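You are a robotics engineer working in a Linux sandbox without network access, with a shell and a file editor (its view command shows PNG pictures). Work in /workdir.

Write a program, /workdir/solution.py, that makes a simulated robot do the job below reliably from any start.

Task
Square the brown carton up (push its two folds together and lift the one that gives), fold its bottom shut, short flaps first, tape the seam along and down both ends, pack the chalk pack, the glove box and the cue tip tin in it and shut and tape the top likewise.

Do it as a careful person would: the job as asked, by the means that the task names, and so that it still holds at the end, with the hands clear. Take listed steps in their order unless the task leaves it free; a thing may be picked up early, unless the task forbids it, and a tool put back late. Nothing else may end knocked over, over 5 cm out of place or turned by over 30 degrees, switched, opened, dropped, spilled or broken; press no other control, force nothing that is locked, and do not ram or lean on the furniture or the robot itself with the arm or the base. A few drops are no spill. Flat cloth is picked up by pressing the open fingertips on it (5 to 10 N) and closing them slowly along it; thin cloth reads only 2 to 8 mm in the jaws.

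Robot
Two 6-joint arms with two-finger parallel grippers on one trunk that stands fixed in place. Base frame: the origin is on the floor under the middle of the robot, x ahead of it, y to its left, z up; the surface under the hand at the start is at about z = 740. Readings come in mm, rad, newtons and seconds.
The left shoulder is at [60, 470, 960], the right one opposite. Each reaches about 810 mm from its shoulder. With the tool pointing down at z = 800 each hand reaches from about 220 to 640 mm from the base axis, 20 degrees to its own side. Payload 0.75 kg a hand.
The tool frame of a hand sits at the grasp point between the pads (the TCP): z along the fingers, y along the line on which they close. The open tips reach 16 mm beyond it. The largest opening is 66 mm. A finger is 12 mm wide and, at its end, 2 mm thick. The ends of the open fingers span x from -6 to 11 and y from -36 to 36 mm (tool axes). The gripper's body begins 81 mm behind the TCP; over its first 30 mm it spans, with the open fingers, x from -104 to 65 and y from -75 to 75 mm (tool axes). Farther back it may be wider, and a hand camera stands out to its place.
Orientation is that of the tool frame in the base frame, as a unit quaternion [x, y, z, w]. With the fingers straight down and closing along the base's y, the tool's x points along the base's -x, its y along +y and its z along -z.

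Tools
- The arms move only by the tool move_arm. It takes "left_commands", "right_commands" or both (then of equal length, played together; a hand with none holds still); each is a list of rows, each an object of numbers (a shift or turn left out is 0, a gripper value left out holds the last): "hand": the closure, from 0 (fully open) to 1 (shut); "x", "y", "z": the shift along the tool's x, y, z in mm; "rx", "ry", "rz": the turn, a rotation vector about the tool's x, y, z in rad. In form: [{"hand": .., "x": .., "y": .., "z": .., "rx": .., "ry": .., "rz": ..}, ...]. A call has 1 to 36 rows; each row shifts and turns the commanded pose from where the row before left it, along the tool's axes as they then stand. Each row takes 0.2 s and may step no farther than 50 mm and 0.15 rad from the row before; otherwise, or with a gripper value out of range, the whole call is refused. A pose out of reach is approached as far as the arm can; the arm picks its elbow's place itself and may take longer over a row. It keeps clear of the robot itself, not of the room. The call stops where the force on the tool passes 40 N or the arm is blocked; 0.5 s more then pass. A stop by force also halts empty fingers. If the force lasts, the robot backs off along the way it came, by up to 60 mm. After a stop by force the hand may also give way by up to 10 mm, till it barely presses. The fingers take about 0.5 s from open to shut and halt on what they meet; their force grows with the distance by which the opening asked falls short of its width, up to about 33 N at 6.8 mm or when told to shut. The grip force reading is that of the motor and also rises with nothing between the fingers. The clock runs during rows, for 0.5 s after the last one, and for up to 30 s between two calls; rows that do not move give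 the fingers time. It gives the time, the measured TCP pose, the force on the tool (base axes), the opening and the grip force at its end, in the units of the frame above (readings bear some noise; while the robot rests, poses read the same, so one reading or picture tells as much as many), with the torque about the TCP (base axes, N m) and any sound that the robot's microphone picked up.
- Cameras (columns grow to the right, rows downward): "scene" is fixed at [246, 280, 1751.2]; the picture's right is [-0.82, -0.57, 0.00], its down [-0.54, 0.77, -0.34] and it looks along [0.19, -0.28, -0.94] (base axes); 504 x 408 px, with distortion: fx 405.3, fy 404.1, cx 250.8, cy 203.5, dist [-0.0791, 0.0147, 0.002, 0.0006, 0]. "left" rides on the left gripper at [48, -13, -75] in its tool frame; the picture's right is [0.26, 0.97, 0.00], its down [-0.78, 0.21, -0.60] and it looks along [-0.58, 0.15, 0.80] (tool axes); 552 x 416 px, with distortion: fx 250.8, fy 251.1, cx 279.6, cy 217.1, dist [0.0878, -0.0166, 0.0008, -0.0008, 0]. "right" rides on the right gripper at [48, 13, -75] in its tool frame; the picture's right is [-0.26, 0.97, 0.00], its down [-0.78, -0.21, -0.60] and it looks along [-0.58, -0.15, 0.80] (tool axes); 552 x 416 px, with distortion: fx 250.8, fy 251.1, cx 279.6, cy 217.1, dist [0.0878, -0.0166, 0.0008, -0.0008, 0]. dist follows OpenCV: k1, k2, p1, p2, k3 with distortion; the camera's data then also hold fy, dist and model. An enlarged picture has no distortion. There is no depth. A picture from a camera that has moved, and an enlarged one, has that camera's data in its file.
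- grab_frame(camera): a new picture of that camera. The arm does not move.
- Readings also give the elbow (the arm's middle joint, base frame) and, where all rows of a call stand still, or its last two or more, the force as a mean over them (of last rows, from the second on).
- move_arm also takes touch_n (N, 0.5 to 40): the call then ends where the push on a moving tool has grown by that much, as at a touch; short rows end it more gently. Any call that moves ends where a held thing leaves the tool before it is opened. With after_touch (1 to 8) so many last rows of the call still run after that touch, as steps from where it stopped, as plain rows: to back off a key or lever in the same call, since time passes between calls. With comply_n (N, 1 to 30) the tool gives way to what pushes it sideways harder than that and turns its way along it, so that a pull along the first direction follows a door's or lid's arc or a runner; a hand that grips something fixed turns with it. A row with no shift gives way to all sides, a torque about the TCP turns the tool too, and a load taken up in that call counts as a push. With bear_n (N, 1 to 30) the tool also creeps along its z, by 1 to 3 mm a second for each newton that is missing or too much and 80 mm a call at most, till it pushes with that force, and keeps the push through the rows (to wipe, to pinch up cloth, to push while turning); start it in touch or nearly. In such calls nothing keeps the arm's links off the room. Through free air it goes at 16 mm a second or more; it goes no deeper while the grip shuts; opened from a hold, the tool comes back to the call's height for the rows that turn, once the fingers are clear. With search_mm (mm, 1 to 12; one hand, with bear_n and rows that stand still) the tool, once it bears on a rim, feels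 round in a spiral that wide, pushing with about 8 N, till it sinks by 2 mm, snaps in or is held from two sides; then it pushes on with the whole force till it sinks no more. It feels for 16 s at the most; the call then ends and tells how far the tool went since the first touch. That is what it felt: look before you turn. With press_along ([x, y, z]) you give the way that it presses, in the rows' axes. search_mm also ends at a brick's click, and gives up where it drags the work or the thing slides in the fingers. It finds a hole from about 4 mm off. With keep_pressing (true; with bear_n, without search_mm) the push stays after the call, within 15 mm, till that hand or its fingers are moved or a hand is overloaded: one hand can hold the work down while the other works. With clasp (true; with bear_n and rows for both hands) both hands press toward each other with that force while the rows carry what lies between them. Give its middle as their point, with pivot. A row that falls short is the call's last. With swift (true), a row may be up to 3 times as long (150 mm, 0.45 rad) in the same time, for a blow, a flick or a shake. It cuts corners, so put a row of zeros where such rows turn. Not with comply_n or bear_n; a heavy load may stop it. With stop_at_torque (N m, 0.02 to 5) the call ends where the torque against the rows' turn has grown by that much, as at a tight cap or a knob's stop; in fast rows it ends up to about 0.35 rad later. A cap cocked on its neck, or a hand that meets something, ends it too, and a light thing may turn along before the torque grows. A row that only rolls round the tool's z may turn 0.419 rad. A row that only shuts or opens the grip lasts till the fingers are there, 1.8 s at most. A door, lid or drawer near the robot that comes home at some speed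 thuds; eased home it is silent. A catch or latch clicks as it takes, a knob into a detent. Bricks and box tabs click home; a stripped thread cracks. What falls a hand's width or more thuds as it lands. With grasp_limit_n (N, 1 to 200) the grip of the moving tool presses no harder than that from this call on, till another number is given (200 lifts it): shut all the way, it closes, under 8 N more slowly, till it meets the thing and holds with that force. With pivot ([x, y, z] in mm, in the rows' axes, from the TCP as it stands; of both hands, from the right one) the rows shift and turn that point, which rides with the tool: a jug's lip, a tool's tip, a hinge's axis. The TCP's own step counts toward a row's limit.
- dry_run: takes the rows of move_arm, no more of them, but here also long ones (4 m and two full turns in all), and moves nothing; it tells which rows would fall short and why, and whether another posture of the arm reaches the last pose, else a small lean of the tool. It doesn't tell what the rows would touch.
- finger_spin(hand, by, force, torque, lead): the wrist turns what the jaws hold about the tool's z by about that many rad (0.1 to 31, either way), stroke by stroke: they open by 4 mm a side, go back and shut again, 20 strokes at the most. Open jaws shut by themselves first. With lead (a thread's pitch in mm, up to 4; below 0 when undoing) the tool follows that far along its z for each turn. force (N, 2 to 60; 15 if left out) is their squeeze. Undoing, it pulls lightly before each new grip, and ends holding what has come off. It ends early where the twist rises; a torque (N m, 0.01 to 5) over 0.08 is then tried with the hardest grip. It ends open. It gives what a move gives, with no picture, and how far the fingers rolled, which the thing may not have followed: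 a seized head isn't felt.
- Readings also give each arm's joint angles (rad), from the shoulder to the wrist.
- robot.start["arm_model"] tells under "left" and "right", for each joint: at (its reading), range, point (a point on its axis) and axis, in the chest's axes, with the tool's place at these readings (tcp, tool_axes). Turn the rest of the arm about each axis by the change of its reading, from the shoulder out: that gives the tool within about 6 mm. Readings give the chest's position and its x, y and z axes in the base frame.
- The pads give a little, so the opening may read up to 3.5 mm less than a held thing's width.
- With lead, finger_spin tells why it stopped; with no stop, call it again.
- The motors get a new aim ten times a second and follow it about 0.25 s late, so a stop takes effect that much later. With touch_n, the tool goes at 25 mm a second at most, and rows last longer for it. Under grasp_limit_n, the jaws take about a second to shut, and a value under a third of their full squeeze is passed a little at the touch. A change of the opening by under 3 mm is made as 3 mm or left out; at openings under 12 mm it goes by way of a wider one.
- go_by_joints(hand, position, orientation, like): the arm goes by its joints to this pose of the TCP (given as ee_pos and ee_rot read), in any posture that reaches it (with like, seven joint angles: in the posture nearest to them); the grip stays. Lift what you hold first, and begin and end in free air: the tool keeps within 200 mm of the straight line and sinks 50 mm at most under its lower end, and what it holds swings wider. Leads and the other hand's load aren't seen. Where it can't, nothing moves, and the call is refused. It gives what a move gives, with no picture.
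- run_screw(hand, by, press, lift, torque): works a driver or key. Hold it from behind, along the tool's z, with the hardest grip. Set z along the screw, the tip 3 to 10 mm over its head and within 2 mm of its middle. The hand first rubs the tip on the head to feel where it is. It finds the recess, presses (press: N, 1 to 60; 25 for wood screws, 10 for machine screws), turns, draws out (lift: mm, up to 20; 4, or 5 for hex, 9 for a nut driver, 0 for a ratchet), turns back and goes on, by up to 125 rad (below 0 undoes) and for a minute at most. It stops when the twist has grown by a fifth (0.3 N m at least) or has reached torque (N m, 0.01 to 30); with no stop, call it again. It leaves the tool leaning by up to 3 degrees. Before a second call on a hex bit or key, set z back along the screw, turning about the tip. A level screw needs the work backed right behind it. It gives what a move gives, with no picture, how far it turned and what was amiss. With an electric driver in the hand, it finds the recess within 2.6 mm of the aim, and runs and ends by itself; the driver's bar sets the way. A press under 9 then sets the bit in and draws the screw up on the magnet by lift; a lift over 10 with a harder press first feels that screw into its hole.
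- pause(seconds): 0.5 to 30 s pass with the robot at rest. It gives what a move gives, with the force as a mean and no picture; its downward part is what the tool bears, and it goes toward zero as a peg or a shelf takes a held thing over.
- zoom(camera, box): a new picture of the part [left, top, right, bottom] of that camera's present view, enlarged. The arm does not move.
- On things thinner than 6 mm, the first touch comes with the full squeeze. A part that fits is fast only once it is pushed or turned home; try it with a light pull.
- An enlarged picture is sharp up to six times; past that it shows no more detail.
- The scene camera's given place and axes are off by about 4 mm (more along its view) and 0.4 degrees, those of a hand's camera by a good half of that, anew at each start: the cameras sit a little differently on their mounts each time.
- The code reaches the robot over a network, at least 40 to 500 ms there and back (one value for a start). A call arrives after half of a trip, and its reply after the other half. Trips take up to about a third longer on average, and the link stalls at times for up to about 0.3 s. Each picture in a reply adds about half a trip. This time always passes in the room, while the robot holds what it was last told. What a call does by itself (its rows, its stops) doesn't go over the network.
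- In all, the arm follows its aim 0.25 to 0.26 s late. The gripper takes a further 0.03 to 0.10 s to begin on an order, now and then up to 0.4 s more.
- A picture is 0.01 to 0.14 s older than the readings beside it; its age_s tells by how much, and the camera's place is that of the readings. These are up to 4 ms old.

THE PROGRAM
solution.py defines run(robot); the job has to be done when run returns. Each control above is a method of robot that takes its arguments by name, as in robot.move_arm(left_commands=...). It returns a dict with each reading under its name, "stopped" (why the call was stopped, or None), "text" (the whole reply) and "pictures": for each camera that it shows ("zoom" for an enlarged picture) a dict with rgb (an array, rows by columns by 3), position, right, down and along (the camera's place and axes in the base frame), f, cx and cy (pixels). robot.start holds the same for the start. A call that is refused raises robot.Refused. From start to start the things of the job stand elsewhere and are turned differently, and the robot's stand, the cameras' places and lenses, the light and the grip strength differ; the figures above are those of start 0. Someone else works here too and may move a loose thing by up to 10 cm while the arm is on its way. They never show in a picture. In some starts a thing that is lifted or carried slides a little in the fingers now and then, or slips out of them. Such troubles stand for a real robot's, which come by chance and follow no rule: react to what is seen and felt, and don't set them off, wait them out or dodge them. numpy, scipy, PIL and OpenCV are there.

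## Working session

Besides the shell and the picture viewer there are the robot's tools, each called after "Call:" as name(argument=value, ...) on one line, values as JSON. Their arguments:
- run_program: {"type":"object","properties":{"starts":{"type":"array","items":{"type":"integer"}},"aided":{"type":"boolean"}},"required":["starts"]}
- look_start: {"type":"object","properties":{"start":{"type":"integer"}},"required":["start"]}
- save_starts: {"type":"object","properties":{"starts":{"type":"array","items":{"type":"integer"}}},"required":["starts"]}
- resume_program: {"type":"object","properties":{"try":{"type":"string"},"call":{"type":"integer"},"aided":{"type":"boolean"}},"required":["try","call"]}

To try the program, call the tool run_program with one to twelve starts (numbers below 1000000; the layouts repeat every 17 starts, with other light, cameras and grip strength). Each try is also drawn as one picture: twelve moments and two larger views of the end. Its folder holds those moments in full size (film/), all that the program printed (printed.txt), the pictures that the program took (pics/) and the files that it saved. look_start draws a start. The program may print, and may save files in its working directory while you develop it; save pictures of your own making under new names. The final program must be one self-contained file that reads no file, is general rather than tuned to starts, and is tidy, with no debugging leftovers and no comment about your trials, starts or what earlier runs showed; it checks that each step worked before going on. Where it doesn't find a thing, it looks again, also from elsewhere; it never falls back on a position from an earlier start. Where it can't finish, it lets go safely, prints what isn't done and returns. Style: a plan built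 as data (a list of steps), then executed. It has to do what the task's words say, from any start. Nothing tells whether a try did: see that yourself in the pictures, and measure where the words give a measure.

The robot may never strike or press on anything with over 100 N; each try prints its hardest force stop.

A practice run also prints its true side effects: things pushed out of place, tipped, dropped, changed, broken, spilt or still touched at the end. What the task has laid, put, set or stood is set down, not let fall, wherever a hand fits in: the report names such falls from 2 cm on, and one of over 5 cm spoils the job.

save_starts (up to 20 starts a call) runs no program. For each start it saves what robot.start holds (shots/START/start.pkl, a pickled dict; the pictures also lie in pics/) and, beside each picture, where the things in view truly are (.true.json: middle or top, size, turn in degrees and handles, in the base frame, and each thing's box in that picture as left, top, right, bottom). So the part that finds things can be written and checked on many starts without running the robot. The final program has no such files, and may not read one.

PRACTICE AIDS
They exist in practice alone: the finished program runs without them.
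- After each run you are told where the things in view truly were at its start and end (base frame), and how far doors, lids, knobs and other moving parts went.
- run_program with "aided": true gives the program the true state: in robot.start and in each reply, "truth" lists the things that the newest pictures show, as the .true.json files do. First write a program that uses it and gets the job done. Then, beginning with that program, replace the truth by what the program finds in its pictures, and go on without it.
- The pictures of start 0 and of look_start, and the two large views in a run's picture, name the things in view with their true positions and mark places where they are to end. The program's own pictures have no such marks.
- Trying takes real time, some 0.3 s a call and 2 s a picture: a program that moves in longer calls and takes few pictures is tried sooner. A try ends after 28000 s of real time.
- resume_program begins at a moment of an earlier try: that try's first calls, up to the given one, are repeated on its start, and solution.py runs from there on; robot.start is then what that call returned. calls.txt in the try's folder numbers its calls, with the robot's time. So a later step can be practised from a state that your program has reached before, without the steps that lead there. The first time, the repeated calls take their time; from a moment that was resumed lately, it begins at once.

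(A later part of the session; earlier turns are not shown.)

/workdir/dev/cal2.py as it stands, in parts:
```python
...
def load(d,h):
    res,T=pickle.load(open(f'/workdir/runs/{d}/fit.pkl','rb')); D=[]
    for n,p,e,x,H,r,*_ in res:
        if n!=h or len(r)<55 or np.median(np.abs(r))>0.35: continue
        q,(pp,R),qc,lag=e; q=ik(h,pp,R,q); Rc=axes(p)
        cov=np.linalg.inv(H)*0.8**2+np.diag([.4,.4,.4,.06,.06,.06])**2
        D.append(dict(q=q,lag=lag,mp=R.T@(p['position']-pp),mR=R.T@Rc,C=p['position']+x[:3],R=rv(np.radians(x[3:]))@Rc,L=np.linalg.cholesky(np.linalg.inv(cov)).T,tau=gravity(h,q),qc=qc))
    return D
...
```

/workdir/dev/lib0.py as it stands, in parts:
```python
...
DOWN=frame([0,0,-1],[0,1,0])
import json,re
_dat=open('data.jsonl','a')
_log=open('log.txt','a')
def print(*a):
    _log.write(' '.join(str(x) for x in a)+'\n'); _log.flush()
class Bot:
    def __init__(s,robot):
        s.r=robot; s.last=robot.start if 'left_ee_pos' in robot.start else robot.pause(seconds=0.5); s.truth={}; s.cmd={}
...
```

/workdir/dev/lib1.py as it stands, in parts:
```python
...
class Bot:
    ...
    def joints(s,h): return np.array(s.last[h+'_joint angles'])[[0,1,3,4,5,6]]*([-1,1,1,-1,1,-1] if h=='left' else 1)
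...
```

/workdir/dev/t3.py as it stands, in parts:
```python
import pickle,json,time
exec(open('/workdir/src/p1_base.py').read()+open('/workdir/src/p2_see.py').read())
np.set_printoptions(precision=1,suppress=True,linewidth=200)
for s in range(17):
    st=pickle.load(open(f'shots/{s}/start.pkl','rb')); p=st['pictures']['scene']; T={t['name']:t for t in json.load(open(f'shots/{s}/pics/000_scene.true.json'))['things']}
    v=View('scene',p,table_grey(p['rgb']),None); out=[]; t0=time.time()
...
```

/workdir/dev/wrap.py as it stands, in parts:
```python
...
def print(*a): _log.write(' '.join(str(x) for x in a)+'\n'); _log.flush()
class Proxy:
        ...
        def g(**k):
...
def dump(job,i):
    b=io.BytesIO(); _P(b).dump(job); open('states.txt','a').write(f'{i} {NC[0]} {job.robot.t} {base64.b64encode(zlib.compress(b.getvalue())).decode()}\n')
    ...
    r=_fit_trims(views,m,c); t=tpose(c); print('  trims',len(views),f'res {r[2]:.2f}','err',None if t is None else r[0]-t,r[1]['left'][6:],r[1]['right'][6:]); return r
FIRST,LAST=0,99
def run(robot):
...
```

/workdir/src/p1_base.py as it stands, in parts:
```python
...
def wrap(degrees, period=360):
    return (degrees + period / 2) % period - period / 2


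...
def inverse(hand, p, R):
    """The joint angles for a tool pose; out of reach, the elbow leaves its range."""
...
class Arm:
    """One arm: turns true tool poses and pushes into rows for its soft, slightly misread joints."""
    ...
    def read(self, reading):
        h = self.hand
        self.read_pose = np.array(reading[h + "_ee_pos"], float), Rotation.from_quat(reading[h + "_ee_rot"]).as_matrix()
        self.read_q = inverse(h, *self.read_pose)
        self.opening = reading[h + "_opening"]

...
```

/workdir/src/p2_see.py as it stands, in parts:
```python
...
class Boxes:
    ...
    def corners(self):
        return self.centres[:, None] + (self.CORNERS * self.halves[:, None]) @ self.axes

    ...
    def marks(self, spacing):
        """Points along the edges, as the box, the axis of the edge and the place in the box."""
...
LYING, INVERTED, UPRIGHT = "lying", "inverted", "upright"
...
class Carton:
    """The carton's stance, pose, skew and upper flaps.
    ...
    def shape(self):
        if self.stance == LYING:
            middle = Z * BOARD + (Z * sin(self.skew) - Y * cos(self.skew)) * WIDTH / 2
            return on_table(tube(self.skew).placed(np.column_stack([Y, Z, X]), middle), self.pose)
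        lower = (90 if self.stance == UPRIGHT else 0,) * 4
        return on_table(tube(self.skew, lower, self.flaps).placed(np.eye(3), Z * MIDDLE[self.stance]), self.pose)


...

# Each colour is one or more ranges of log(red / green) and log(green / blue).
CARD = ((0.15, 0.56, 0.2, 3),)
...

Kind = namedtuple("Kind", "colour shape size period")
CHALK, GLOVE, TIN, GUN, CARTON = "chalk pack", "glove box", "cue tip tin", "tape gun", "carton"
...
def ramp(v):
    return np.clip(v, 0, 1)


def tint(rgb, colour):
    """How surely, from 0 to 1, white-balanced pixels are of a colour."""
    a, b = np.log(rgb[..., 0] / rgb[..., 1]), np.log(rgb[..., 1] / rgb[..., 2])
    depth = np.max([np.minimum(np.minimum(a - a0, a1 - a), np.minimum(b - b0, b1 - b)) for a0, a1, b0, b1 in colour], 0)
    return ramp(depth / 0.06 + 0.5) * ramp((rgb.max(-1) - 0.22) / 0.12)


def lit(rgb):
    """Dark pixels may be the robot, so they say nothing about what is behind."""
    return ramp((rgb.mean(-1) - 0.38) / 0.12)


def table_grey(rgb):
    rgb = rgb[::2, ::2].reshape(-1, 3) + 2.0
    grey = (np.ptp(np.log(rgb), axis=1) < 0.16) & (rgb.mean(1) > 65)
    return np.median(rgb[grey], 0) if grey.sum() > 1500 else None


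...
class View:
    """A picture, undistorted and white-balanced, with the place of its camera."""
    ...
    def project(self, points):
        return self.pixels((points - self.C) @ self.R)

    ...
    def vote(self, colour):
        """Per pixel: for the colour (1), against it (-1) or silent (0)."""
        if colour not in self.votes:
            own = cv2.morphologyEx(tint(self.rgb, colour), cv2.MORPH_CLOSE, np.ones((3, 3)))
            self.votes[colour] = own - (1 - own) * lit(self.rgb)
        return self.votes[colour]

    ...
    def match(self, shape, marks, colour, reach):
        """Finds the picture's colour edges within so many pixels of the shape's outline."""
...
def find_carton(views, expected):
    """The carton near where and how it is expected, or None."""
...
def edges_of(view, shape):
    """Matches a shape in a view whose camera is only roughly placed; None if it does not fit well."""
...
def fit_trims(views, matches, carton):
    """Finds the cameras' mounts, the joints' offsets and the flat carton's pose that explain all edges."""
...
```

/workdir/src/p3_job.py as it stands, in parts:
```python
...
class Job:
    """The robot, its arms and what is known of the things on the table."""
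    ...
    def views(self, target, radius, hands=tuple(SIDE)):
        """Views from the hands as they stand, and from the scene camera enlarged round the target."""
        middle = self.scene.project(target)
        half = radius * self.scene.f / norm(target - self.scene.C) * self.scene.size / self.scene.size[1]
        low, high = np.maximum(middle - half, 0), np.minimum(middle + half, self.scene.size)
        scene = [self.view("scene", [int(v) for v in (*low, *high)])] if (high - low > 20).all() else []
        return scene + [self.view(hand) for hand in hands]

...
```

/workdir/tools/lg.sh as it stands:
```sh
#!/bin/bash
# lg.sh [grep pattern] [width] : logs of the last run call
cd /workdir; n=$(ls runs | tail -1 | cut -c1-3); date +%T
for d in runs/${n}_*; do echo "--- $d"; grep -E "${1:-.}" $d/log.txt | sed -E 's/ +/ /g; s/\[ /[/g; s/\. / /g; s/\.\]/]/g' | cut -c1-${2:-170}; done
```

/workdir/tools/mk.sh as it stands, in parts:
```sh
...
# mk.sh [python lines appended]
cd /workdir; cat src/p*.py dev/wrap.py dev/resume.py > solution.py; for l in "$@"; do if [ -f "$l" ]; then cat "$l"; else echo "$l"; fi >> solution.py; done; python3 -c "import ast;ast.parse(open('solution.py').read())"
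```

Call:
run_program(starts=[2,7,12,14], aided=true)

```text
start 2: the program ran to its end; ended at 121 s after 90 calls; force stops 0; side effects: none; picture: runs/032_start2/film.png
truly, at the start (base frame, mm): brown carton middle [438.0, -87.0, 742.0], turned -85.0 degrees; chalk pack middle [570.0, 246.0, 753.0], turned 94.0 degrees; brown carton inside top [394.0, -91.0, 818.0], turned -85.0 degrees; glove box middle [458.0, 222.0, 756.0], turned 12.0 degrees; cue tip tin middle [424.0, 88.0, 752.0], turned 31.0 degrees; brown carton left bottom flap middle [351.0, -60.0, 748.0], turned to 0.0 degrees (shut 90.0, open 0.0); brown carton front bottom flap middle [350.0, -95.0, 742.0], turned to 0.0 degrees (shut 90.0, open 0.0); brown carton left wall middle [435.0, -52.0, 748.0], turned to 2.0 degrees (shut 90.0, open 0.0); brown carton left top flap middle [520.0, -45.0, 748.0], turned to 0.0 degrees (shut 90.0, open 0.0); brown carton back bottom flap middle [363.0, -245.0, 751.0], turned to 0.0 degrees (shut 90.0, open 0.0); brown carton right bottom flap middle [370.0, -279.0, 744.0], turned to -0.0 degrees (shut 90.0, open 0.0); brown carton front top flap middle [527.0, -79.0, 742.0], turned to 0.0 degrees (shut 90.0, open 0.0); brown carton back wall middle [452.0, -237.0, 751.0], turned to 178.0 degrees (shut 90.0, open 0.0); brown carton right wall middle [455.0, -272.0, 744.0], turned to 2.0 degrees (shut 90.0, open 0.0); brown carton back top flap middle [540.0, -229.0, 751.0], turned to 0.0 degrees (shut 90.0, open 0.0); leaflet middle [772.0, -27.0, 873.0], turned -94.0 degrees
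truly, at the end (base frame, mm): chalk pack middle [570.0, 246.0, 753.0], turned 94.0 degrees; brown carton inside top [394.0, -91.0, 818.0], turned -85.0 degrees; glove box middle [458.0, 222.0, 756.0], turned 12.0 degrees; cue tip tin middle [424.0, 88.0, 752.0], turned 31.0 degrees; red tape gun middle [582.0, -485.0, 769.0], turned 27.0 degrees; brown carton right bottom flap middle [370.0, -279.0, 744.0], turned to -0.0 degrees (shut 90.0, open 0.0); brown carton right wall middle [455.0, -272.0, 744.0], turned to 2.0 degrees (shut 90.0, open 0.0); brown carton back bottom flap middle [363.0, -245.0, 751.0], turned to 0.0 degrees (shut 90.0, open 0.0); brown carton back wall middle [452.0, -237.0, 751.0], turned to 178.0 degrees (shut 90.0, open 0.0); brown carton right top flap middle [539.0, -264.0, 744.0], turned to -0.0 degrees (shut 90.0, open 0.0); brown carton left wall middle [435.0, -52.0, 748.0], turned to 2.0 degrees (shut 90.0, open 0.0); brown carton left bottom flap middle [351.0, -60.0, 748.0], turned to 0.0 degrees (shut 90.0, open 0.0); brown carton left top flap middle [520.0, -45.0, 748.0], turned to 0.0 degrees (shut 90.0, open 0.0); brown carton back top flap middle [540.0, -229.0, 751.0], turned to 0.0 degrees (shut 90.0, open 0.0); brown carton front bottom flap middle [350.0, -95.0, 742.0], turned to 0.0 degrees (shut 90.0, open 0.0); brown carton front top flap middle [527.0, -79.0, 742.0], turned to 0.0 degrees (shut 90.0, open 0.0)
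truly, parts that move: brown carton left bottom flap turns from 90 (shut) to 0 (open) degrees: 0 at the start, 0 to 0 on the way, 0 at the end; brown carton front bottom flap turns from 90 (shut) to 0 (open) degrees: 0 at the start, 0 to 0 on the way, 0 at the end; brown carton left wall turns from 90 (shut) to 0 (open) degrees: 2 at the start, 2 to 2 on the way, 2 at the end; brown carton left top flap turns from 90 (shut) to 0 (open) degrees: 0 at the start, 0 to 0 on the way, 0 at the end; brown carton back bottom flap turns from 90 (shut) to 0 (open) degrees: 0 at the start, 0 to 0 on the way, 0 at the end; brown carton right bottom flap turns from 90 (shut) to 0 (open) degrees: -0 at the start, -0 to -0 on the way, -0 at the end; brown carton front top flap turns from 90 (shut) to 0 (open) degrees: 0 at the start, 0 to 0 on the way, 0 at the end; brown carton back wall turns from 90 (shut) to 0 (open) degrees: 178 at the start, 178 to 178 on the way, 178 at the end

start 7: the program ran to its end; ended at 168 s after 100 calls; force stops 0; side effects: none; picture: runs/032_start7/film.png
truly, at the start (base frame, mm): brown carton middle [344.0, -6.0, 742.0], turned -88.0 degrees; chalk pack middle [431.0, 296.0, 753.0], turned -161.0 degrees; brown carton inside top [300.0, -8.0, 818.0], turned -88.0 degrees; glove box middle [658.0, 181.0, 756.0], turned 106.0 degrees; cue tip tin middle [549.0, -10.0, 752.0], turned -177.0 degrees; brown carton left wall middle [343.0, 29.0, 748.0], turned to 2.0 degrees (shut 90.0, open 0.0); brown carton left top flap middle [428.0, 33.0, 748.0], turned to 0.0 degrees (shut 90.0, open 0.0); brown carton left bottom flap middle [258.0, 26.0, 748.0], turned to 0.0 degrees (shut 90.0, open 0.0); brown carton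 back wall middle [350.0, -156.0, 751.0], turned to 178.0 degrees (shut 90.0, open 0.0); brown carton front top flap middle [433.0, -2.0, 742.0], turned to 0.0 degrees (shut 90.0, open 0.0); brown carton back bottom flap middle [261.0, -159.0, 751.0], turned to 0.0 degrees (shut 90.0, open 0.0); brown carton right wall middle [351.0, -191.0, 744.0], turned to 2.0 degrees (shut 90.0, open 0.0); brown carton back top flap middle [439.0, -152.0, 751.0], turned to 0.0 degrees (shut 90.0, open 0.0); brown carton right bottom flap middle [266.0, -194.0, 744.0], turned to -0.0 degrees (shut 90.0, open 0.0); brown carton front bottom flap middle [256.0, -9.0, 742.0], turned to 0.0 degrees (shut 90.0, open 0.0); brown carton right top flap middle [436.0, -187.0, 744.0], turned to -0.0 degrees (shut 90.0, open 0.0)
truly, at the end (base frame, mm): brown carton middle [344.0, -6.0, 742.0], turned -88.0 degrees; chalk pack middle [431.0, 296.0, 753.0], turned -161.0 degrees; brown carton inside top [300.0, -8.0, 818.0], turned -88.0 degrees; glove box middle [658.0, 181.0, 756.0], turned 106.0 degrees; cue tip tin middle [549.0, -10.0, 752.0], turned -177.0 degrees; brown carton right wall middle [351.0, -191.0, 744.0], turned to 2.0 degrees (shut 90.0, open 0.0); brown carton right bottom flap middle [266.0, -194.0, 744.0], turned to -0.0 degrees (shut 90.0, open 0.0); brown carton back wall middle [350.0, -156.0, 751.0], turned to 178.0 degrees (shut 90.0, open 0.0); brown carton back bottom flap middle [261.0, -159.0, 751.0], turned to 0.0 degrees (shut 90.0, open 0.0); brown carton left wall middle [343.0, 29.0, 748.0], turned to 2.0 degrees (shut 90.0, open 0.0); brown carton right top flap middle [436.0, -187.0, 744.0], turned to -0.0 degrees (shut 90.0, open 0.0); brown carton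 left top flap middle [428.0, 33.0, 748.0], turned to 0.0 degrees (shut 90.0, open 0.0); brown carton back top flap middle [439.0, -152.0, 751.0], turned to 0.0 degrees (shut 90.0, open 0.0); red tape gun middle [437.0, -422.0, 769.0], turned 0.0 degrees; brown carton left bottom flap middle [258.0, 26.0, 748.0], turned to 0.0 degrees (shut 90.0, open 0.0); brown carton front top flap middle [433.0, -2.0, 742.0], turned to 0.0 degrees (shut 90.0, open 0.0)
truly, parts that move: brown carton left wall turns from 90 (shut) to 0 (open) degrees: 2 at the start, 2 to 2 on the way, 2 at the end; brown carton left top flap turns from 90 (shut) to 0 (open) degrees: 0 at the start, 0 to 0 on the way, 0 at the end; brown carton left bottom flap turns from 90 (shut) to 0 (open) degrees: 0 at the start, 0 to 0 on the way, 0 at the end; brown carton back wall turns from 90 (shut) to 0 (open) degrees: 178 at the start, 178 to 178 on the way, 178 at the end; brown carton front top flap turns from 90 (shut) to 0 (open) degrees: 0 at the start, 0 to 0 on the way, 0 at the end; brown carton back bottom flap turns from 90 (shut) to 0 (open) degrees: 0 at the start, 0 to 0 on the way, 0 at the end; brown carton right wall turns from 90 (shut) to 0 (open) degrees: 2 at the start, 2 to 2 on the way, 2 at the end; brown carton back top flap turns from 90 (shut) to 0 (open) degrees: 0 at the start, 0 to 0 on the way, 0 at the end

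start 12: the program ran to its end; ended at 133 s after 97 calls; force stops 0; side effects: none; picture: runs/032_start12/film.png
truly, at the start (base frame, mm): chalk pack middle [553.0, 269.0, 753.0], turned -41.0 degrees; brown carton inside top [422.0, -120.0, 818.0], turned -101.0 degrees; glove box middle [413.0, 80.0, 756.0], turned -8.0 degrees; cue tip tin middle [390.0, 193.0, 752.0], turned -8.0 degrees; brown carton left bottom flap middle [389.0, -78.0, 748.0], turned to 0.0 degrees (shut 90.0, open 0.0); brown carton front bottom flap middle [378.0, -112.0, 742.0], turned to 0.0 degrees (shut 90.0, open 0.0); brown carton back bottom flap middle [349.0, -259.0, 751.0], turned to 0.0 degrees (shut 90.0, open 0.0); brown carton left wall middle [472.0, -95.0, 748.0], turned to 2.0 degrees (shut 90.0, open 0.0); brown carton back wall middle [436.0, -276.0, 751.0], turned to 178.0 degrees (shut 90.0, open 0.0); brown carton left top flap middle [555.0, -111.0, 748.0], turned to 0.0 degrees (shut 90.0, open 0.0); brown carton front top flap middle [552.0, -147.0, 742.0], turned to 0.0 degrees (shut 90.0, open 0.0); brown carton back top flap middle [523.0, -294.0, 751.0], turned to 0.0 degrees (shut 90.0, open 0.0)
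truly, at the end (base frame, mm): brown carton middle [465.0, -129.0, 742.0], turned -101.0 degrees; chalk pack middle [553.0, 269.0, 753.0], turned -41.0 degrees; brown carton inside top [422.0, -120.0, 818.0], turned -101.0 degrees; glove box middle [413.0, 80.0, 756.0], turned -8.0 degrees; cue tip tin middle [390.0, 193.0, 752.0], turned -8.0 degrees; red tape gun middle [445.0, -510.0, 769.0], turned -3.0 degrees; brown carton left bottom flap middle [389.0, -78.0, 748.0], turned to 0.0 degrees (shut 90.0, open 0.0); brown carton right wall middle [429.0, -311.0, 744.0], turned to 2.0 degrees (shut 90.0, open 0.0); brown carton front bottom flap middle [378.0, -112.0, 742.0], turned to 0.0 degrees (shut 90.0, open 0.0); brown carton right bottom flap middle [345.0, -294.0, 744.0], turned to -0.0 degrees (shut 90.0, open 0.0); brown carton left wall middle [472.0, -95.0, 748.0], turned to 2.0 degrees (shut 90.0, open 0.0); brown carton back wall middle [436.0, -276.0, 751.0], turned to 178.0 degrees (shut 90.0, open 0.0); brown carton right top flap middle [512.0, -327.0, 744.0], turned to -0.0 degrees (shut 90.0, open 0.0); brown carton back bottom flap middle [349.0, -259.0, 751.0], turned to 0.0 degrees (shut 90.0, open 0.0); brown carton back top flap middle [523.0, -294.0, 751.0], turned to 0.0 degrees (shut 90.0, open 0.0); brown carton left top flap middle [555.0, -111.0, 748.0], turned to 0.0 degrees (shut 90.0, open 0.0)
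truly, parts that move: brown carton left bottom flap turns from 90 (shut) to 0 (open) degrees: 0 at the start, 0 to 0 on the way, 0 at the end; brown carton front bottom flap turns from 90 (shut) to 0 (open) degrees: 0 at the start, 0 to 0 on the way, 0 at the end; brown carton back bottom flap turns from 90 (shut) to 0 (open) degrees: 0 at the start, 0 to 0 on the way, 0 at the end; brown carton left wall turns from 90 (shut) to 0 (open) degrees: 2 at the start, 2 to 2 on the way, 2 at the end; brown carton back wall turns from 90 (shut) to 0 (open) degrees: 178 at the start, 178 to 178 on the way, 178 at the end; brown carton left top flap turns from 90 (shut) to 0 (open) degrees: 0 at the start, 0 to 0 on the way, 0 at the end; brown carton front top flap turns from 90 (shut) to 0 (open) degrees: 0 at the start, 0 to 0 on the way, 0 at the end; brown carton back top flap turns from 90 (shut) to 0 (open) degrees: 0 at the start, 0 to 0 on the way, 0 at the end

start 14: the program ran to its end; ended at 136 s after 99 calls; force stops 0; side effects: none; picture: runs/032_start14/film.png
truly, at the start (base frame, mm): brown carton middle [351.0, -79.0, 742.0], turned -67.0 degrees; chalk pack middle [354.0, 232.0, 753.0], turned -168.0 degrees; brown carton inside top [310.0, -96.0, 818.0], turned -67.0 degrees; glove box middle [481.0, 130.0, 756.0], turned 114.0 degrees; cue tip tin middle [527.0, -5.0, 752.0], turned 6.0 degrees; brown carton front bottom flap middle [269.0, -113.0, 742.0], turned to 0.0 degrees (shut 90.0, open 0.0); brown carton left bottom flap middle [260.0, -79.0, 748.0], turned to 0.0 degrees (shut 90.0, open 0.0); brown carton left wall middle [338.0, -47.0, 748.0], turned to 2.0 degrees (shut 90.0, open 0.0); brown carton back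 wall middle [409.0, -218.0, 751.0], turned to 178.0 degrees (shut 90.0, open 0.0); brown carton back bottom flap middle [327.0, -252.0, 751.0], turned to 0.0 degrees (shut 90.0, open 0.0); brown carton left top flap middle [416.0, -14.0, 748.0], turned to 0.0 degrees (shut 90.0, open 0.0); brown carton front top flap middle [434.0, -45.0, 742.0], turned to 0.0 degrees (shut 90.0, open 0.0); brown carton right bottom flap middle [344.0, -283.0, 744.0], turned to -0.0 degrees (shut 90.0, open 0.0); brown carton right wall middle [423.0, -250.0, 744.0], turned to 2.0 degrees (shut 90.0, open 0.0); brown carton back top flap middle [491.0, -184.0, 751.0], turned to 0.0 degrees (shut 90.0, open 0.0); brown carton right top flap middle [501.0, -218.0, 744.0], turned to -0.0 degrees (shut 90.0, open 0.0)
truly, at the end (base frame, mm): brown carton middle [351.0, -79.0, 742.0], turned -67.0 degrees; chalk pack middle [354.0, 232.0, 753.0], turned -168.0 degrees; brown carton inside top [310.0, -96.0, 818.0], turned -67.0 degrees; glove box middle [481.0, 130.0, 756.0], turned 114.0 degrees; cue tip tin middle [527.0, -5.0, 752.0], turned 6.0 degrees; brown carton back bottom flap middle [327.0, -252.0, 751.0], turned to 0.0 degrees (shut 90.0, open 0.0); brown carton right bottom flap middle [344.0, -283.0, 744.0], turned to -0.0 degrees (shut 90.0, open 0.0); brown carton back wall middle [409.0, -218.0, 751.0], turned to 178.0 degrees (shut 90.0, open 0.0); brown carton right wall middle [423.0, -250.0, 744.0], turned to 2.0 degrees (shut 90.0, open 0.0); brown carton back top flap middle [491.0, -184.0, 751.0], turned to 0.0 degrees (shut 90.0, open 0.0); brown carton front bottom flap middle [269.0, -113.0, 742.0], turned to 0.0 degrees (shut 90.0, open 0.0); brown carton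 right top flap middle [501.0, -218.0, 744.0], turned to -0.0 degrees (shut 90.0, open 0.0); brown carton left bottom flap middle [260.0, -79.0, 748.0], turned to 0.0 degrees (shut 90.0, open 0.0); brown carton left top flap middle [416.0, -14.0, 748.0], turned to 0.0 degrees (shut 90.0, open 0.0); brown carton left wall middle [338.0, -47.0, 748.0], turned to 2.0 degrees (shut 90.0, open 0.0); brown carton front top flap middle [434.0, -45.0, 742.0], turned to 0.0 degrees (shut 90.0, open 0.0)
truly, parts that move: brown carton front bottom flap turns from 90 (shut) to 0 (open) degrees: 0 at the start, 0 to 0 on the way, 0 at the end; brown carton left bottom flap turns from 90 (shut) to 0 (open) degrees: 0 at the start, 0 to 0 on the way, 0 at the end; brown carton left wall turns from 90 (shut) to 0 (open) degrees: 2 at the start, 2 to 2 on the way, 2 at the end; brown carton back wall turns from 90 (shut) to 0 (open) degrees: 178 at the start, 178 to 178 on the way, 178 at the end; brown carton back bottom flap turns from 90 (shut) to 0 (open) degrees: 0 at the start, 0 to 0 on the way, 0 at the end; brown carton left top flap turns from 90 (shut) to 0 (open) degrees: 0 at the start, 0 to 0 on the way, 0 at the end; brown carton front top flap turns from 90 (shut) to 0 (open) degrees: 0 at the start, 0 to 0 on the way, 0 at the end; brown carton right bottom flap turns from 90 (shut) to 0 (open) degrees: -0 at the start, -0 to -0 on the way, -0 at the end
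```

```bash
cd /workdir; tools/lg.sh
```

```text
14:10:04
--- runs/032_start12
== 0 learn how the arms and cameras are misread t=0 #0
 carton #4 [474.9 -127 -11.4 2 0 0 0 0 ] n299 s1.00 d0.3 err [9.9 2 -0.4] bW=178
 carton #81 [474.7 -127 -11.4 2 0 0 0 0 ] n294 s0.99 d0.3 err [9.7 2 -0.4] bW=178 lW=2
 trims 37 res 0.24 err [3.6 -0.4 -0.3] [-0 0 -0.2 0 -0.9 -2.2] [0.6 -0 0 -2 -1.3 -1.9]
== 1 look t=118 #81
 carton #85 [468.4 -129.8 -11.4 2 0 0 0 0 ] n425 s0.95 d0.2 err [3.4 -0.8 -0.4] bW=178 lW=2
 chalk pack #88 [556.1 269.2 -41 ] n92 s0.70 d0.5 err [3.1 0.2 -0 ] 
 glove box #88 [416.3 80.2 -7.2] n79 s0.81 d0.8 err [3.3 0.2 0.8] 
 cue tip tin #88 None err None [390.0, 193.0, 752.0]
 cue tip tin #91 None err None [390.0, 193.0, 752.0]
 cue tip tin #94 [393.7 193.5 0 ] n53 s1.00 d0.4 err [3.7 0.5 -0 ] 
 tape gun #97 [449.5 -510 -3.6] n199 s0.82 d0.2 err [4.5 -0 -0.6] 
== end t=132 #97
--- runs/032_start14
== 0 learn how the arms and cameras are misread t=0 #0
 carton #4 [364.3 -65.9 22.2 2 0 0 0 0 ] n153 s0.91 d0.6 err [13.3 13.1 -0.8] bW=178 rW=2
 carton #80 [364.4 -65.7 22.1 2 0 0 0 0 ] n153 s0.91 d0.6 err [13.4 13.3 -0.9] bW=178 lW=2 rW=2
 trims 37 res 0.34 err [-2.5 0.1 -0.3] [0.6 0 -0.5 -2 1.8 0 ] [-0.1 0.4 -0.5 0.6 1.5 -0.7]
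== 1 look t=120 #80
 carton #84 [349 -78.6 22.6 2 0 0 0 0 ] n309 s0.91 d0.3 err [-2 0.4 -0.4] bW=178 lW=2 rW=2
 chalk pack #87 [351.1 231.5 12.7] n135 s1.00 d0.5 err [-2.9 -0.5 0.7] 
 glove box #87 [479.3 129.8 -65.2] n114 s0.78 d0.8 err [-1.7 -0.2 0.8] 
 cue tip tin #87 None n76 s0.84 d0.5 err None [527.0, -5.0, 752.0]
 cue tip tin #90 None n56 s0.89 d0.6 err None [527.0, -5.0, 752.0]
 cue tip tin #93 None n80 s0.85 d0.4 err None [527.0, -5.0, 752.0]
 cue tip tin #96 None n80 s0.88 d0.4 err None [527.0, -5.0, 752.0]
 cue tip tin #99 None n45 s0.94 d0.8 err None [527.0, -5.0, 752.0]
Traceback (most recent call last):
 File "solution.py", line 1025, in run
 try: ok=carry_out(job,step) if RETRY else step.action(job,*step.arguments) or True
 ~~~~~~~~~~~^^^^^^^^^^^^^^^^^^^^^
 File "solution.py", line 1032, in look_all
 job.locate_carton(); job.locate([CHALK,GLOVE,TIN],'left'); job.locate([GUN],'right')
 ~~~~~~~~~~^^^^^^^^^^^^^^^^^^^^^^^^^^
 File "solution.py", line 844, in locate
 raise Setback("not to be seen: " + ", ".join(missing))
<run_path>.Setback: not to be seen: cue tip tin
--- runs/032_start2
== 0 learn how the arms and cameras are misread t=0 #0
 carton #4 [439.8 -85.4 4.2 2 0 0 0 0 ] n181 s0.85 d0.4 err [1.8 1.6 -0.8] bW=178 rW=2
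 carton #80 [439.8 -85.4 4.2 1.9 0 0 0 0 ] n184 s0.87 d0.4 err None bW=178 lW=2 rW=2
 trims 37 res 0.23 err None [-0.7 0.4 -0.2 1.8 -0.4 0.1] [0.9 0.1 0.2 -2.7 -0.5 1.3]
== 1 look t=112 #80
 carton #84 [438.9 -89.4 4.8 1.9 0 0 0 0 ] n392 s0.97 d0.2 err [0.9 -2.4 -0.2] bW=178 lW=2 rW=2
 chalk pack #87 [569.9 244.2 -86.1] n168 s1.00 d0.6 err [-0.1 -1.8 -0.1] 
 glove box #87 [458.3 220.4 12 ] n138 s0.98 d0.6 err [0.3 -1.6 -0 ] 
 cue tip tin #87 [423.6 86.7 -0 ] n45 s0.92 d0.7 err [-0.4 -1.3 0 ] 
 tape gun #90 [582.8 -485.9 26.1] n123 s0.76 d0.4 err [0.8 -0.9 -0.9] 
== end t=121 #90
--- runs/032_start7
== 0 learn how the arms and cameras are misread t=0 #0
 carton #4 [339.1 -5 2.6 2 0 0 0 0 ] n135 s0.93 d0.5 err [-4.9 1 0.6] bW=178 rW=2
 carton #81 [339.1 -5.3 2.6 2 0 0 0 0 ] n130 s0.93 d0.5 err [-4.9 0.7 0.6] bW=178 lW=2 rW=2
 trims 35 res 0.18 err [-1.1 -4.9 0.2] [-0.5 0.1 -0.7 -0.7 -0.6 -1.4] [0.5 0.6 -0.2 -3.3 1.2 -1 ]
== 1 look t=145 #81
 carton #85 [342.9 -11.3 2.2 2 0 0 0 0 ] n231 s0.93 d0.3 err [-1.1 -5.3 0.2] bW=178 lW=2 rW=2
 chalk pack #88 [432.3 289.3 18.9] n132 s0.81 d0.5 err [1.3 -6.7 -0.1] 
 glove box #88 None n84 s0.58 d0.8 err None [658.0, 181.0, 756.0]
 cue tip tin #88 None n47 s0.54 d0.5 err None [549.0, -10.0, 752.0]
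 glove box #91 None n68 s0.50 d0.9 err None [658.0, 181.0, 756.0]
 cue tip tin #91 None n33 s0.48 d0.6 err None [549.0, -10.0, 752.0]
 glove box #94 [656.5 173.7 -73.1] n91 s0.64 d0.8 err [-1.5 -7.3 0.9] 
 cue tip tin #94 None n48 s0.51 d0.4 err None [549.0, -10.0, 752.0]
 cue tip tin #97 None n45 s0.51 d0.5 err None [549.0, -10.0, 752.0]
 cue tip tin #100 None n33 s0.53 d0.6 err None [549.0, -10.0, 752.0]
Traceback (most recent call last):
 File "solution.py", line 1025, in run
 try: ok=carry_out(job,step) if RETRY else step.action(job,*step.arguments) or True
 ~~~~~~~~~~~^^^^^^^^^^^^^^^^^^^^^
 File "solution.py", line 1032, in look_all
 job.locate_carton(); job.locate([CHALK,GLOVE,TIN],'left'); job.locate([GUN],'right')
 ~~~~~~~~~~^^^^^^^^^^^^^^^^^^^^^^^^^^
 File "solution.py", line 844, in locate
 raise Setback("not to be seen: " + ", ".join(missing))
<run_path>.Setback: not to be seen: cue tip tin
```

```bash
cd /workdir; ls runs/032_start14/pics | tail -4; cat > dev/off.py <<'E'
import pickle,json,glob,time,sys,base64,zlib,io
exec(''.join(open(f).read() for f in sorted(glob.glob('/workdir/src/p*.py'))))
np.set_printoptions(precision=2,suppress=True,linewidth=200)
def loadpic(f):
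    d=json.load(open(f[:-4]+'.json')); d={k:(np.array(v) if isinstance(v,list) else v) for k,v in d.items()}
    d['rgb']=cv2.imread(f)[...,::-1].copy(); return d
class _U(pickle.Unpickler):
    def persistent_load(s,i): return None if i in('robot','none') else globals()[i[1:]]
def state(run,n):
    L=[l.split() for l in open(f'/workdir/runs/{run}/states.txt') if int(l.split()[0])==n][-1]
    return _U(io.BytesIO(zlib.decompress(base64.b64decode(L[3])))).load()
def getviews(run,calls=None):
    out={}
    for l in open(f'/workdir/runs/{run}/views.txt'):
        n,cam,white,q,C,R=json.loads(l)
        if calls is not None and n not in calls: continue
        f=sorted(glob.glob(f'/workdir/runs/{run}/pics/*.png')); f=[g for g in f if int(g.split('/')[-1][:3])==n]
        v=View(cam,loadpic(f[0]),np.array(white),None if q is None else np.array(q)); v.C,v.R=np.array(C),np.array(R); out[n]=v
    return out
def draw(v,shapes,colour=None,size=None):
    im=np.clip(v.rgb[...,::-1]*140,0,255).astype(np.uint8).copy()
    for sh in shapes:
        for b in v.project(sh.corners()): cv2.polylines(im,[np.round(cv2.convexHull(b.astype(np.float32))*8).astype(np.int32)],True,(255,255,0),1,cv2.LINE_AA,3)
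    if colour is not None:
        m=v.vote(colour); im[m>0.5]=im[m>0.5]//2+np.array([0,0,127],np.uint8)
    return cv2.resize(im,size or (504,400))
def sheet(ims,n=3):
    ims=list(ims)
    while len(ims)%n: ims.append(np.zeros_like(ims[0]))
    cv2.imwrite('/tmp/m1.png',np.vstack([np.hstack(ims[i:i+n]) for i in range(0,len(ims),n)]))
E
cat > dev/t4.py <<'E'
exec(open('dev/off.py').read())
for run,P in (('032_start14',(527,-5,764)),('032_start12',(390,193,764)),('032_start7',(549,-10,764)),('032_start2',(424,88,764))):
    fs=sorted(glob.glob(f'runs/{run}/pics/*.png'))
    for f in fs[-9:]:
        p=loadpic(f); cam='scene' if 'zoom' in f else f.split('_')[-1][:-4]
        w=np.median([g for g in (table_grey(cv2.imread(g)[...,::-1]) for g in fs if g.endswith(cam+'.png')) if g is not None],0)
        v=View(cam,p,w,None); u=v.project(np.array(P,float)).astype(int)
        if (u<20).any() or (u>v.size-20).any(): continue
        c=v.rgb[u[1]-20:u[1]+20,u[0]-20:u[0]+20].reshape(-1,3); a=np.log(c[:,0]/c[:,1]); b=np.log(c[:,1]/c[:,2]); k=a>0.4
        if k.sum()>10: print(f[5:],k.sum(),np.percentile(a[k],[25,50,90]),np.percentile(b[k],[25,50,90]),c[k].mean(0))
E
python3 dev/t4.py
```

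```text
116_zoom.json
116_zoom.png
117_left.json
117_left.png
032_start14/pics/104_left.png 576 [0.55 0.6  0.63] [0.47 0.59 0.66] [1.4  0.79 0.46]
032_start14/pics/106_zoom.png 642 [0.61 0.67 0.72] [0.67 0.86 1.19] [1.21 0.64 0.28]
032_start14/pics/107_left.png 163 [0.5  0.55 0.59] [0.38 0.46 0.57] [1.25 0.73 0.47]
032_start14/pics/109_zoom.png 646 [0.61 0.67 0.72] [0.66 0.87 1.18] [1.21 0.64 0.28]
032_start14/pics/110_left.png 671 [0.57 0.61 0.65] [0.48 0.58 0.7 ] [1.38 0.77 0.45]
032_start14/pics/112_zoom.png 642 [0.61 0.67 0.72] [0.67 0.87 1.21] [1.21 0.64 0.28]
032_start14/pics/113_left.png 967 [0.58 0.6  0.63] [0.52 0.58 0.66] [1.51 0.84 0.49]
032_start14/pics/116_zoom.png 639 [0.61 0.67 0.72] [0.67 0.86 1.19] [1.21 0.64 0.28]
032_start14/pics/117_left.png 67 [0.45 0.47 0.51] [0.33 0.35 0.38] [1.05 0.66 0.47]
032_start12/pics/105_zoom.png 1029 [0.48 0.49 0.52] [0.29 0.31 0.35] [1.36 0.83 0.61]
032_start12/pics/106_left.png 922 [0.45 0.47 0.5 ] [0.27 0.29 0.32] [1.27 0.79 0.6 ]
032_start12/pics/108_zoom.png 1027 [0.47 0.48 0.51] [0.3  0.32 0.35] [1.5  0.93 0.68]
032_start12/pics/109_left.png 1049 [0.44 0.46 0.52] [0.28 0.3  0.38] [1.41 0.88 0.65]
032_start12/pics/111_zoom.png 921 [0.44 0.46 0.5 ] [0.24 0.27 0.31] [1.34 0.85 0.65]
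032_start12/pics/112_left.png 1215 [0.62 0.64 0.68] [0.54 0.6  0.74] [1.17 0.63 0.35]
032_start7/pics/109_left.png 545 [0.59 0.64 0.67] [0.57 0.68 0.78] [1.38 0.75 0.4 ]
032_start7/pics/111_zoom.png 1074 [0.66 0.69 0.72] [0.79 0.95 1.12] [1.32 0.68 0.28]
032_start7/pics/112_left.png 483 [0.57 0.62 0.67] [0.51 0.63 0.72] [1.23 0.67 0.38]
032_start7/pics/114_zoom.png 1075 [0.66 0.69 0.72] [0.79 0.95 1.13] [1.31 0.67 0.28]
032_start7/pics/115_left.png 615 [0.59 0.64 0.67] [0.57 0.66 0.77] [1.33 0.72 0.39]
032_start7/pics/118_zoom.png 1074 [0.66 0.69 0.72] [0.79 0.95 1.12] [1.32 0.68 0.28]
032_start7/pics/119_left.png 895 [0.62 0.64 0.67] [0.62 0.68 0.75] [1.46 0.79 0.42]
032_start7/pics/121_zoom.png 1074 [0.66 0.69 0.72] [0.79 0.95 1.12] [1.32 0.68 0.28]
032_start7/pics/122_left.png 179 [0.5  0.57 0.64] [0.39 0.5  0.63] [1.14 0.65 0.4 ]
032_start2/pics/095_scene.png 288 [0.57 0.67 0.74] [0.64 0.96 1.42] [1.25 0.66 0.28]
032_start2/pics/096_zoom.png 372 [0.63 0.69 0.76] [0.75 1.04 1.46] [1.24 0.64 0.25]
032_start2/pics/098_zoom.png 550 [0.63 0.7  0.75] [0.74 1.08 1.46] [1.25 0.64 0.24]
032_start2/pics/099_left.png 1005 [0.54 0.55 0.6 ] [0.43 0.46 0.56] [1.29 0.74 0.47]
032_start2/pics/100_right.png 297 [0.54 0.64 0.72] [0.48 0.74 1.24] [1.24 0.67 0.33]
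032_start2/pics/103_zoom.png 802 [0.65 0.71 0.75] [0.78 1.16 1.52] [1.25 0.63 0.22]
032_start2/pics/104_left.png 334 [0.42 0.43 0.48] [0.27 0.29 0.35] [1.44 0.93 0.7 ]
```

```bash
cd /workdir; cat > dev/t2.py <<'E'
exec(open('dev/off.py').read())
H=0
for run in glob.glob('runs/03[0-9]*')+glob.glob('shots/*'):
    fs=sorted(glob.glob(f'{run}/pics/*.png')); W={}
    for cam in ('scene','left','right'):
        W[cam]=np.median([g for g in (table_grey(cv2.imread(g)[...,::-1]) for g in [f for f in fs if f.endswith(cam+'.png')][:12]) if g is not None] or [np.full(3,135.)],0)
    for f in fs[::1 if 'shots' in run else 3]:
        cam='scene' if 'zoom' in f else f.split('_')[-1][:-4]
        im=(cv2.GaussianBlur(cv2.imread(f)[...,::-1].astype(np.float32),(0,0),.5)+2)/np.float32(W[cam]); h=cv2.cvtColor(im,cv2.COLOR_RGB2HSV).reshape(-1,3); h=h[h[:,2]>0.3]
        H=H+np.histogram2d(h[:,1],wrap(h[:,0]),bins=(200,300),range=((0,1),(-15,60)))[0]
g=cv2.applyColorMap((np.log(H[::-1]+1)/np.log(H.max())*255).astype(np.uint8),cv2.COLORMAP_TURBO); g=cv2.resize(g,(750,500),interpolation=cv2.INTER_NEAREST)
for t in range(-15,60,5): x=(t+15)*10; g[:,x]//=2; cv2.putText(g,f'{t:g}',(x,495),0,.35,(255,255,255))
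for t in range(10): y=499-t*50; g[y]//=2; cv2.putText(g,f'.{t}',(0,y),0,.35,(255,255,255))
cv2.imwrite('/tmp/m1.png',g)
E
python3 dev/t2.py; head -5 runs/032_start14/calls.txt | cut -c1-150; tail -3 runs/032_start14/calls.txt | cut -c1-150; ls runs/032_start14/pics | head -20 | tr '\n' ' '
```

```text
1 3.4 s move_arm
2 3.5 s grab_frame
3 3.6 s grab_frame
4 3.8 s zoom
5 9.7 s move_arm
97 135.8 s move_arm
98 135.9 s zoom
99 136.0 s grab_frame
000_left.json 000_left.png 000_right.json 000_right.png 000_scene.json 000_scene.png 002_scene.json 002_scene.png 003_scene.json 003_scene.png 004_zoom.json 004_zoom.png 007_left.json 007_left.png 009_left.json 009_left.png 011_left.json 011_left.png 014_left.json 014_left.png 
```

View /tmp/m1.png

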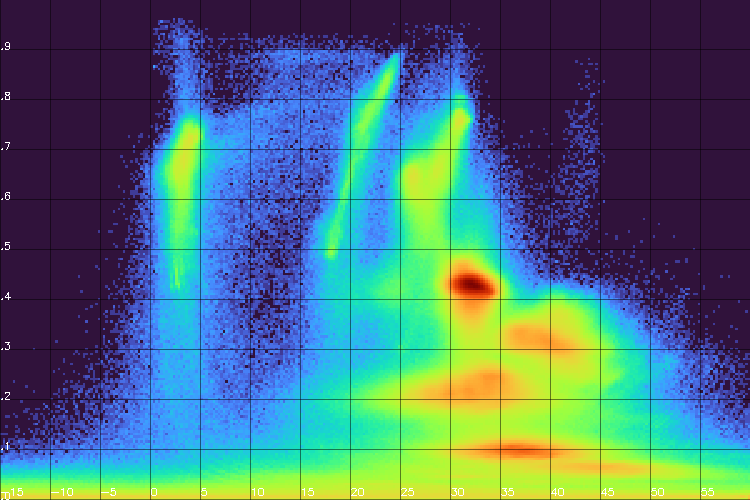

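```bash
cd /workdir; python3 - <<'E'
s=open('src/p2_see.py').read()
a=s.index('# Each colour is one'); b=s.index('Kind = namedtuple')
s=s[:a]+'''# Each colour is one or more ranges: middle hue, half their width and least saturation.
CARD = ((30.5, 7.5, 0.32),)
TAPE = ((30, 6.5, 0.52),)
RED = ((2, 9, 0.3),)
ORANGE = ((17.5, 5.5, 0.38), (21, 6, 0.79))
GREEN = ((130, 30, 0.28),)
BLUE = ((218, 22, 0.28),)

'''+s[b:]
a=s.index('    a, b = np.log(rgb[..., 0]'); b=s.index('def lit(')
s=s[:a]+'''    hue, saturation, value = np.moveaxis(cv2.cvtColor(rgb, cv2.COLOR_RGB2HSV), -1, 0)
    depth = np.max([np.minimum((half - np.abs(wrap(hue - middle))) / 2, (saturation - least) / 0.08)
                    for middle, half, least in colour], 0)
    return ramp(depth + 0.5) * ramp((value - 0.22) / 0.12)


'''+s[b:]
open('src/p2_see.py','w').write(s)
s=open('dev/wrap.py').read()
s=s.replace("FIRST,LAST=0,99",'''import json
_view=Job.view
def view(s,camera,box=None):
    v=_view(s,camera,box); open('views.txt','a').write(json.dumps([NC[0],camera,np.median(s.greys[camera] or [np.full(3,135.)],0).tolist(),None if v.joints is None else v.joints.tolist(),v.C.tolist(),v.R.tolist()])+'\\n'); return v
Job.view=view
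FIRST,LAST=0,99''')
open('dev/wrap.py','w').write(s)
s=open('dev/off.py').read()
s=s.replace('''    for l in open(f'/workdir/runs/{run}/views.txt'):''','''    L=open(f'/workdir/runs/{run}/views.txt').readlines(); F=sorted(glob.glob(f'/workdir/runs/{run}/pics/*.png'),key=lambda g:int(g.split('/')[-1].split('_')[0]))[-len(L):]
    for l,f in zip(L,F):''').replace('''        f=sorted(glob.glob(f'/workdir/runs/{run}/pics/*.png')); f=[g for g in f if int(g.split('/')[-1][:3])==n]\n''','').replace('loadpic(f[0])','loadpic(f)')
open('dev/off.py','w').write(s)
E
cat > dev/t5.py <<'E'
exec(open('dev/off.py').read())
TR={2:(438,-87,5),7:(344,-6,2),12:(465,-129,-11),14:(351,-79,23)}
D={}
for s in TR:
    run=f'032_start{s}'; st=pickle.load(open(f'shots/{s}/start.pkl','rb')); fs=sorted(glob.glob(f'runs/{run}/pics/*.png'))[3:]; W={}; M={}
    for cam in ('scene','left','right'):
        W[cam]=np.median([g for g in (table_grey(cv2.imread(g)[...,::-1]) for g in fs if g.endswith(cam+'.png')) if g is not None],0)
        if cam!='scene':
            v=View(cam,st['pictures'][cam],W[cam],None); p,R=Arm(cam,st).read_pose; M[cam]=R.T@(v.C-p),R.T@v.R
    V=[]
    for f in fs:
        cam='scene' if 'zoom' in f else f.split('_')[-1][:-4]; v=View(cam,loadpic(f),W[cam],None)
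        if cam!='scene': R=v.R@M[cam][1].T; v.joints=inverse(cam,v.C-R@M[cam][0],R)
        V.append(v)
    c=find_carton(V[1:3],Carton(LYING,np.array([400.,-60,0]),2.)); sh=c.shape()
    seen=[(V[2],V[2].match(sh,sh.marks(9),CARD,3))]+[(v,edges_of(v,sh)) for v in V[3:39]]; seen=[e for e in seen if e[1]]
    pose,trims,res=fit_trims(*zip(*seen),c); print(s,len(seen),pose-TR[s],res,trims,st['chest position'],st['chest axes'][0])
    D[s]=V,seen,c
pickle.dump(D,open('/tmp/D.pkl','wb'))
E
python3 dev/t5.py
```

```text
2 37 [ 0.34 -1.73  0.  ] 0.230188756388865 {'scene': array([-1.97, -1.88,  0.8 , -0.25, -0.25,  0.15]), 'left': array([-0.24, -0.88, -3.66, -0.19, -0.12,  0.01, -0.66,  0.35, -0.14,  1.75, -0.43,  0.1 ]), 'right': array([-0.28,  0.03,  1.99,  0.03, -0.04,  0.01,  0.88,  0.07,  0.2 , -2.66, -0.47,  1.32])} [0.1, -0.0, 960.0] [1.0, 0.0, 0.0]
7 35 [-1.01 -4.9   0.13] 0.17994534999496886 {'scene': array([ 0.23, -1.56, -0.64, -0.13, -0.01, -0.26]), 'left': array([ 1.52, -0.82, -2.5 ,  0.04, -0.25, -0.  , -0.49,  0.16, -0.67, -0.67, -0.57, -1.41]), 'right': array([-1.84,  2.32,  1.63, -0.11, -0.02, -0.04,  0.49,  0.57, -0.16, -3.32,  1.24, -0.98])} [-0.0, 0.1, 960.0] [1.0, 0.0004, 0.0]
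12 37 [ 3.58 -0.37 -0.34] 0.23745530140412827 {'scene': array([-2.34,  0.44,  3.41, -0.05,  0.17, -0.07]), 'left': array([ 1.24,  1.06, -0.39,  0.02,  0.07, -0.03, -0.04,  0.  , -0.21,  0.  , -0.9 , -2.16]), 'right': array([ 2.41,  0.09, -3.58, -0.14, -0.23, -0.01,  0.61, -0.03,  0.  , -1.96, -1.25, -1.9 ])} [0.2, 0.1, 959.9] [1.0, 0.0004, 0.0]
14 37 [-2.57  0.06 -0.29] 0.3388201877296646 {'scene': array([-3.29, -1.67, -3.06, -0.12,  0.27,  0.32]), 'left': array([ 2.77, -0.92, -4.74, -0.15,  0.1 ,  0.  ,  0.58,  0.01, -0.5 , -2.04,  1.81,  0.04]), 'right': array([ 0.73,  0.75, -0.01,  0.01,  0.28, -0.01, -0.05,  0.35, -0.44,  0.56,  1.44, -0.72])} [0.1, -0.0, 960.1] [1.0, 0.0, 0.0]
```

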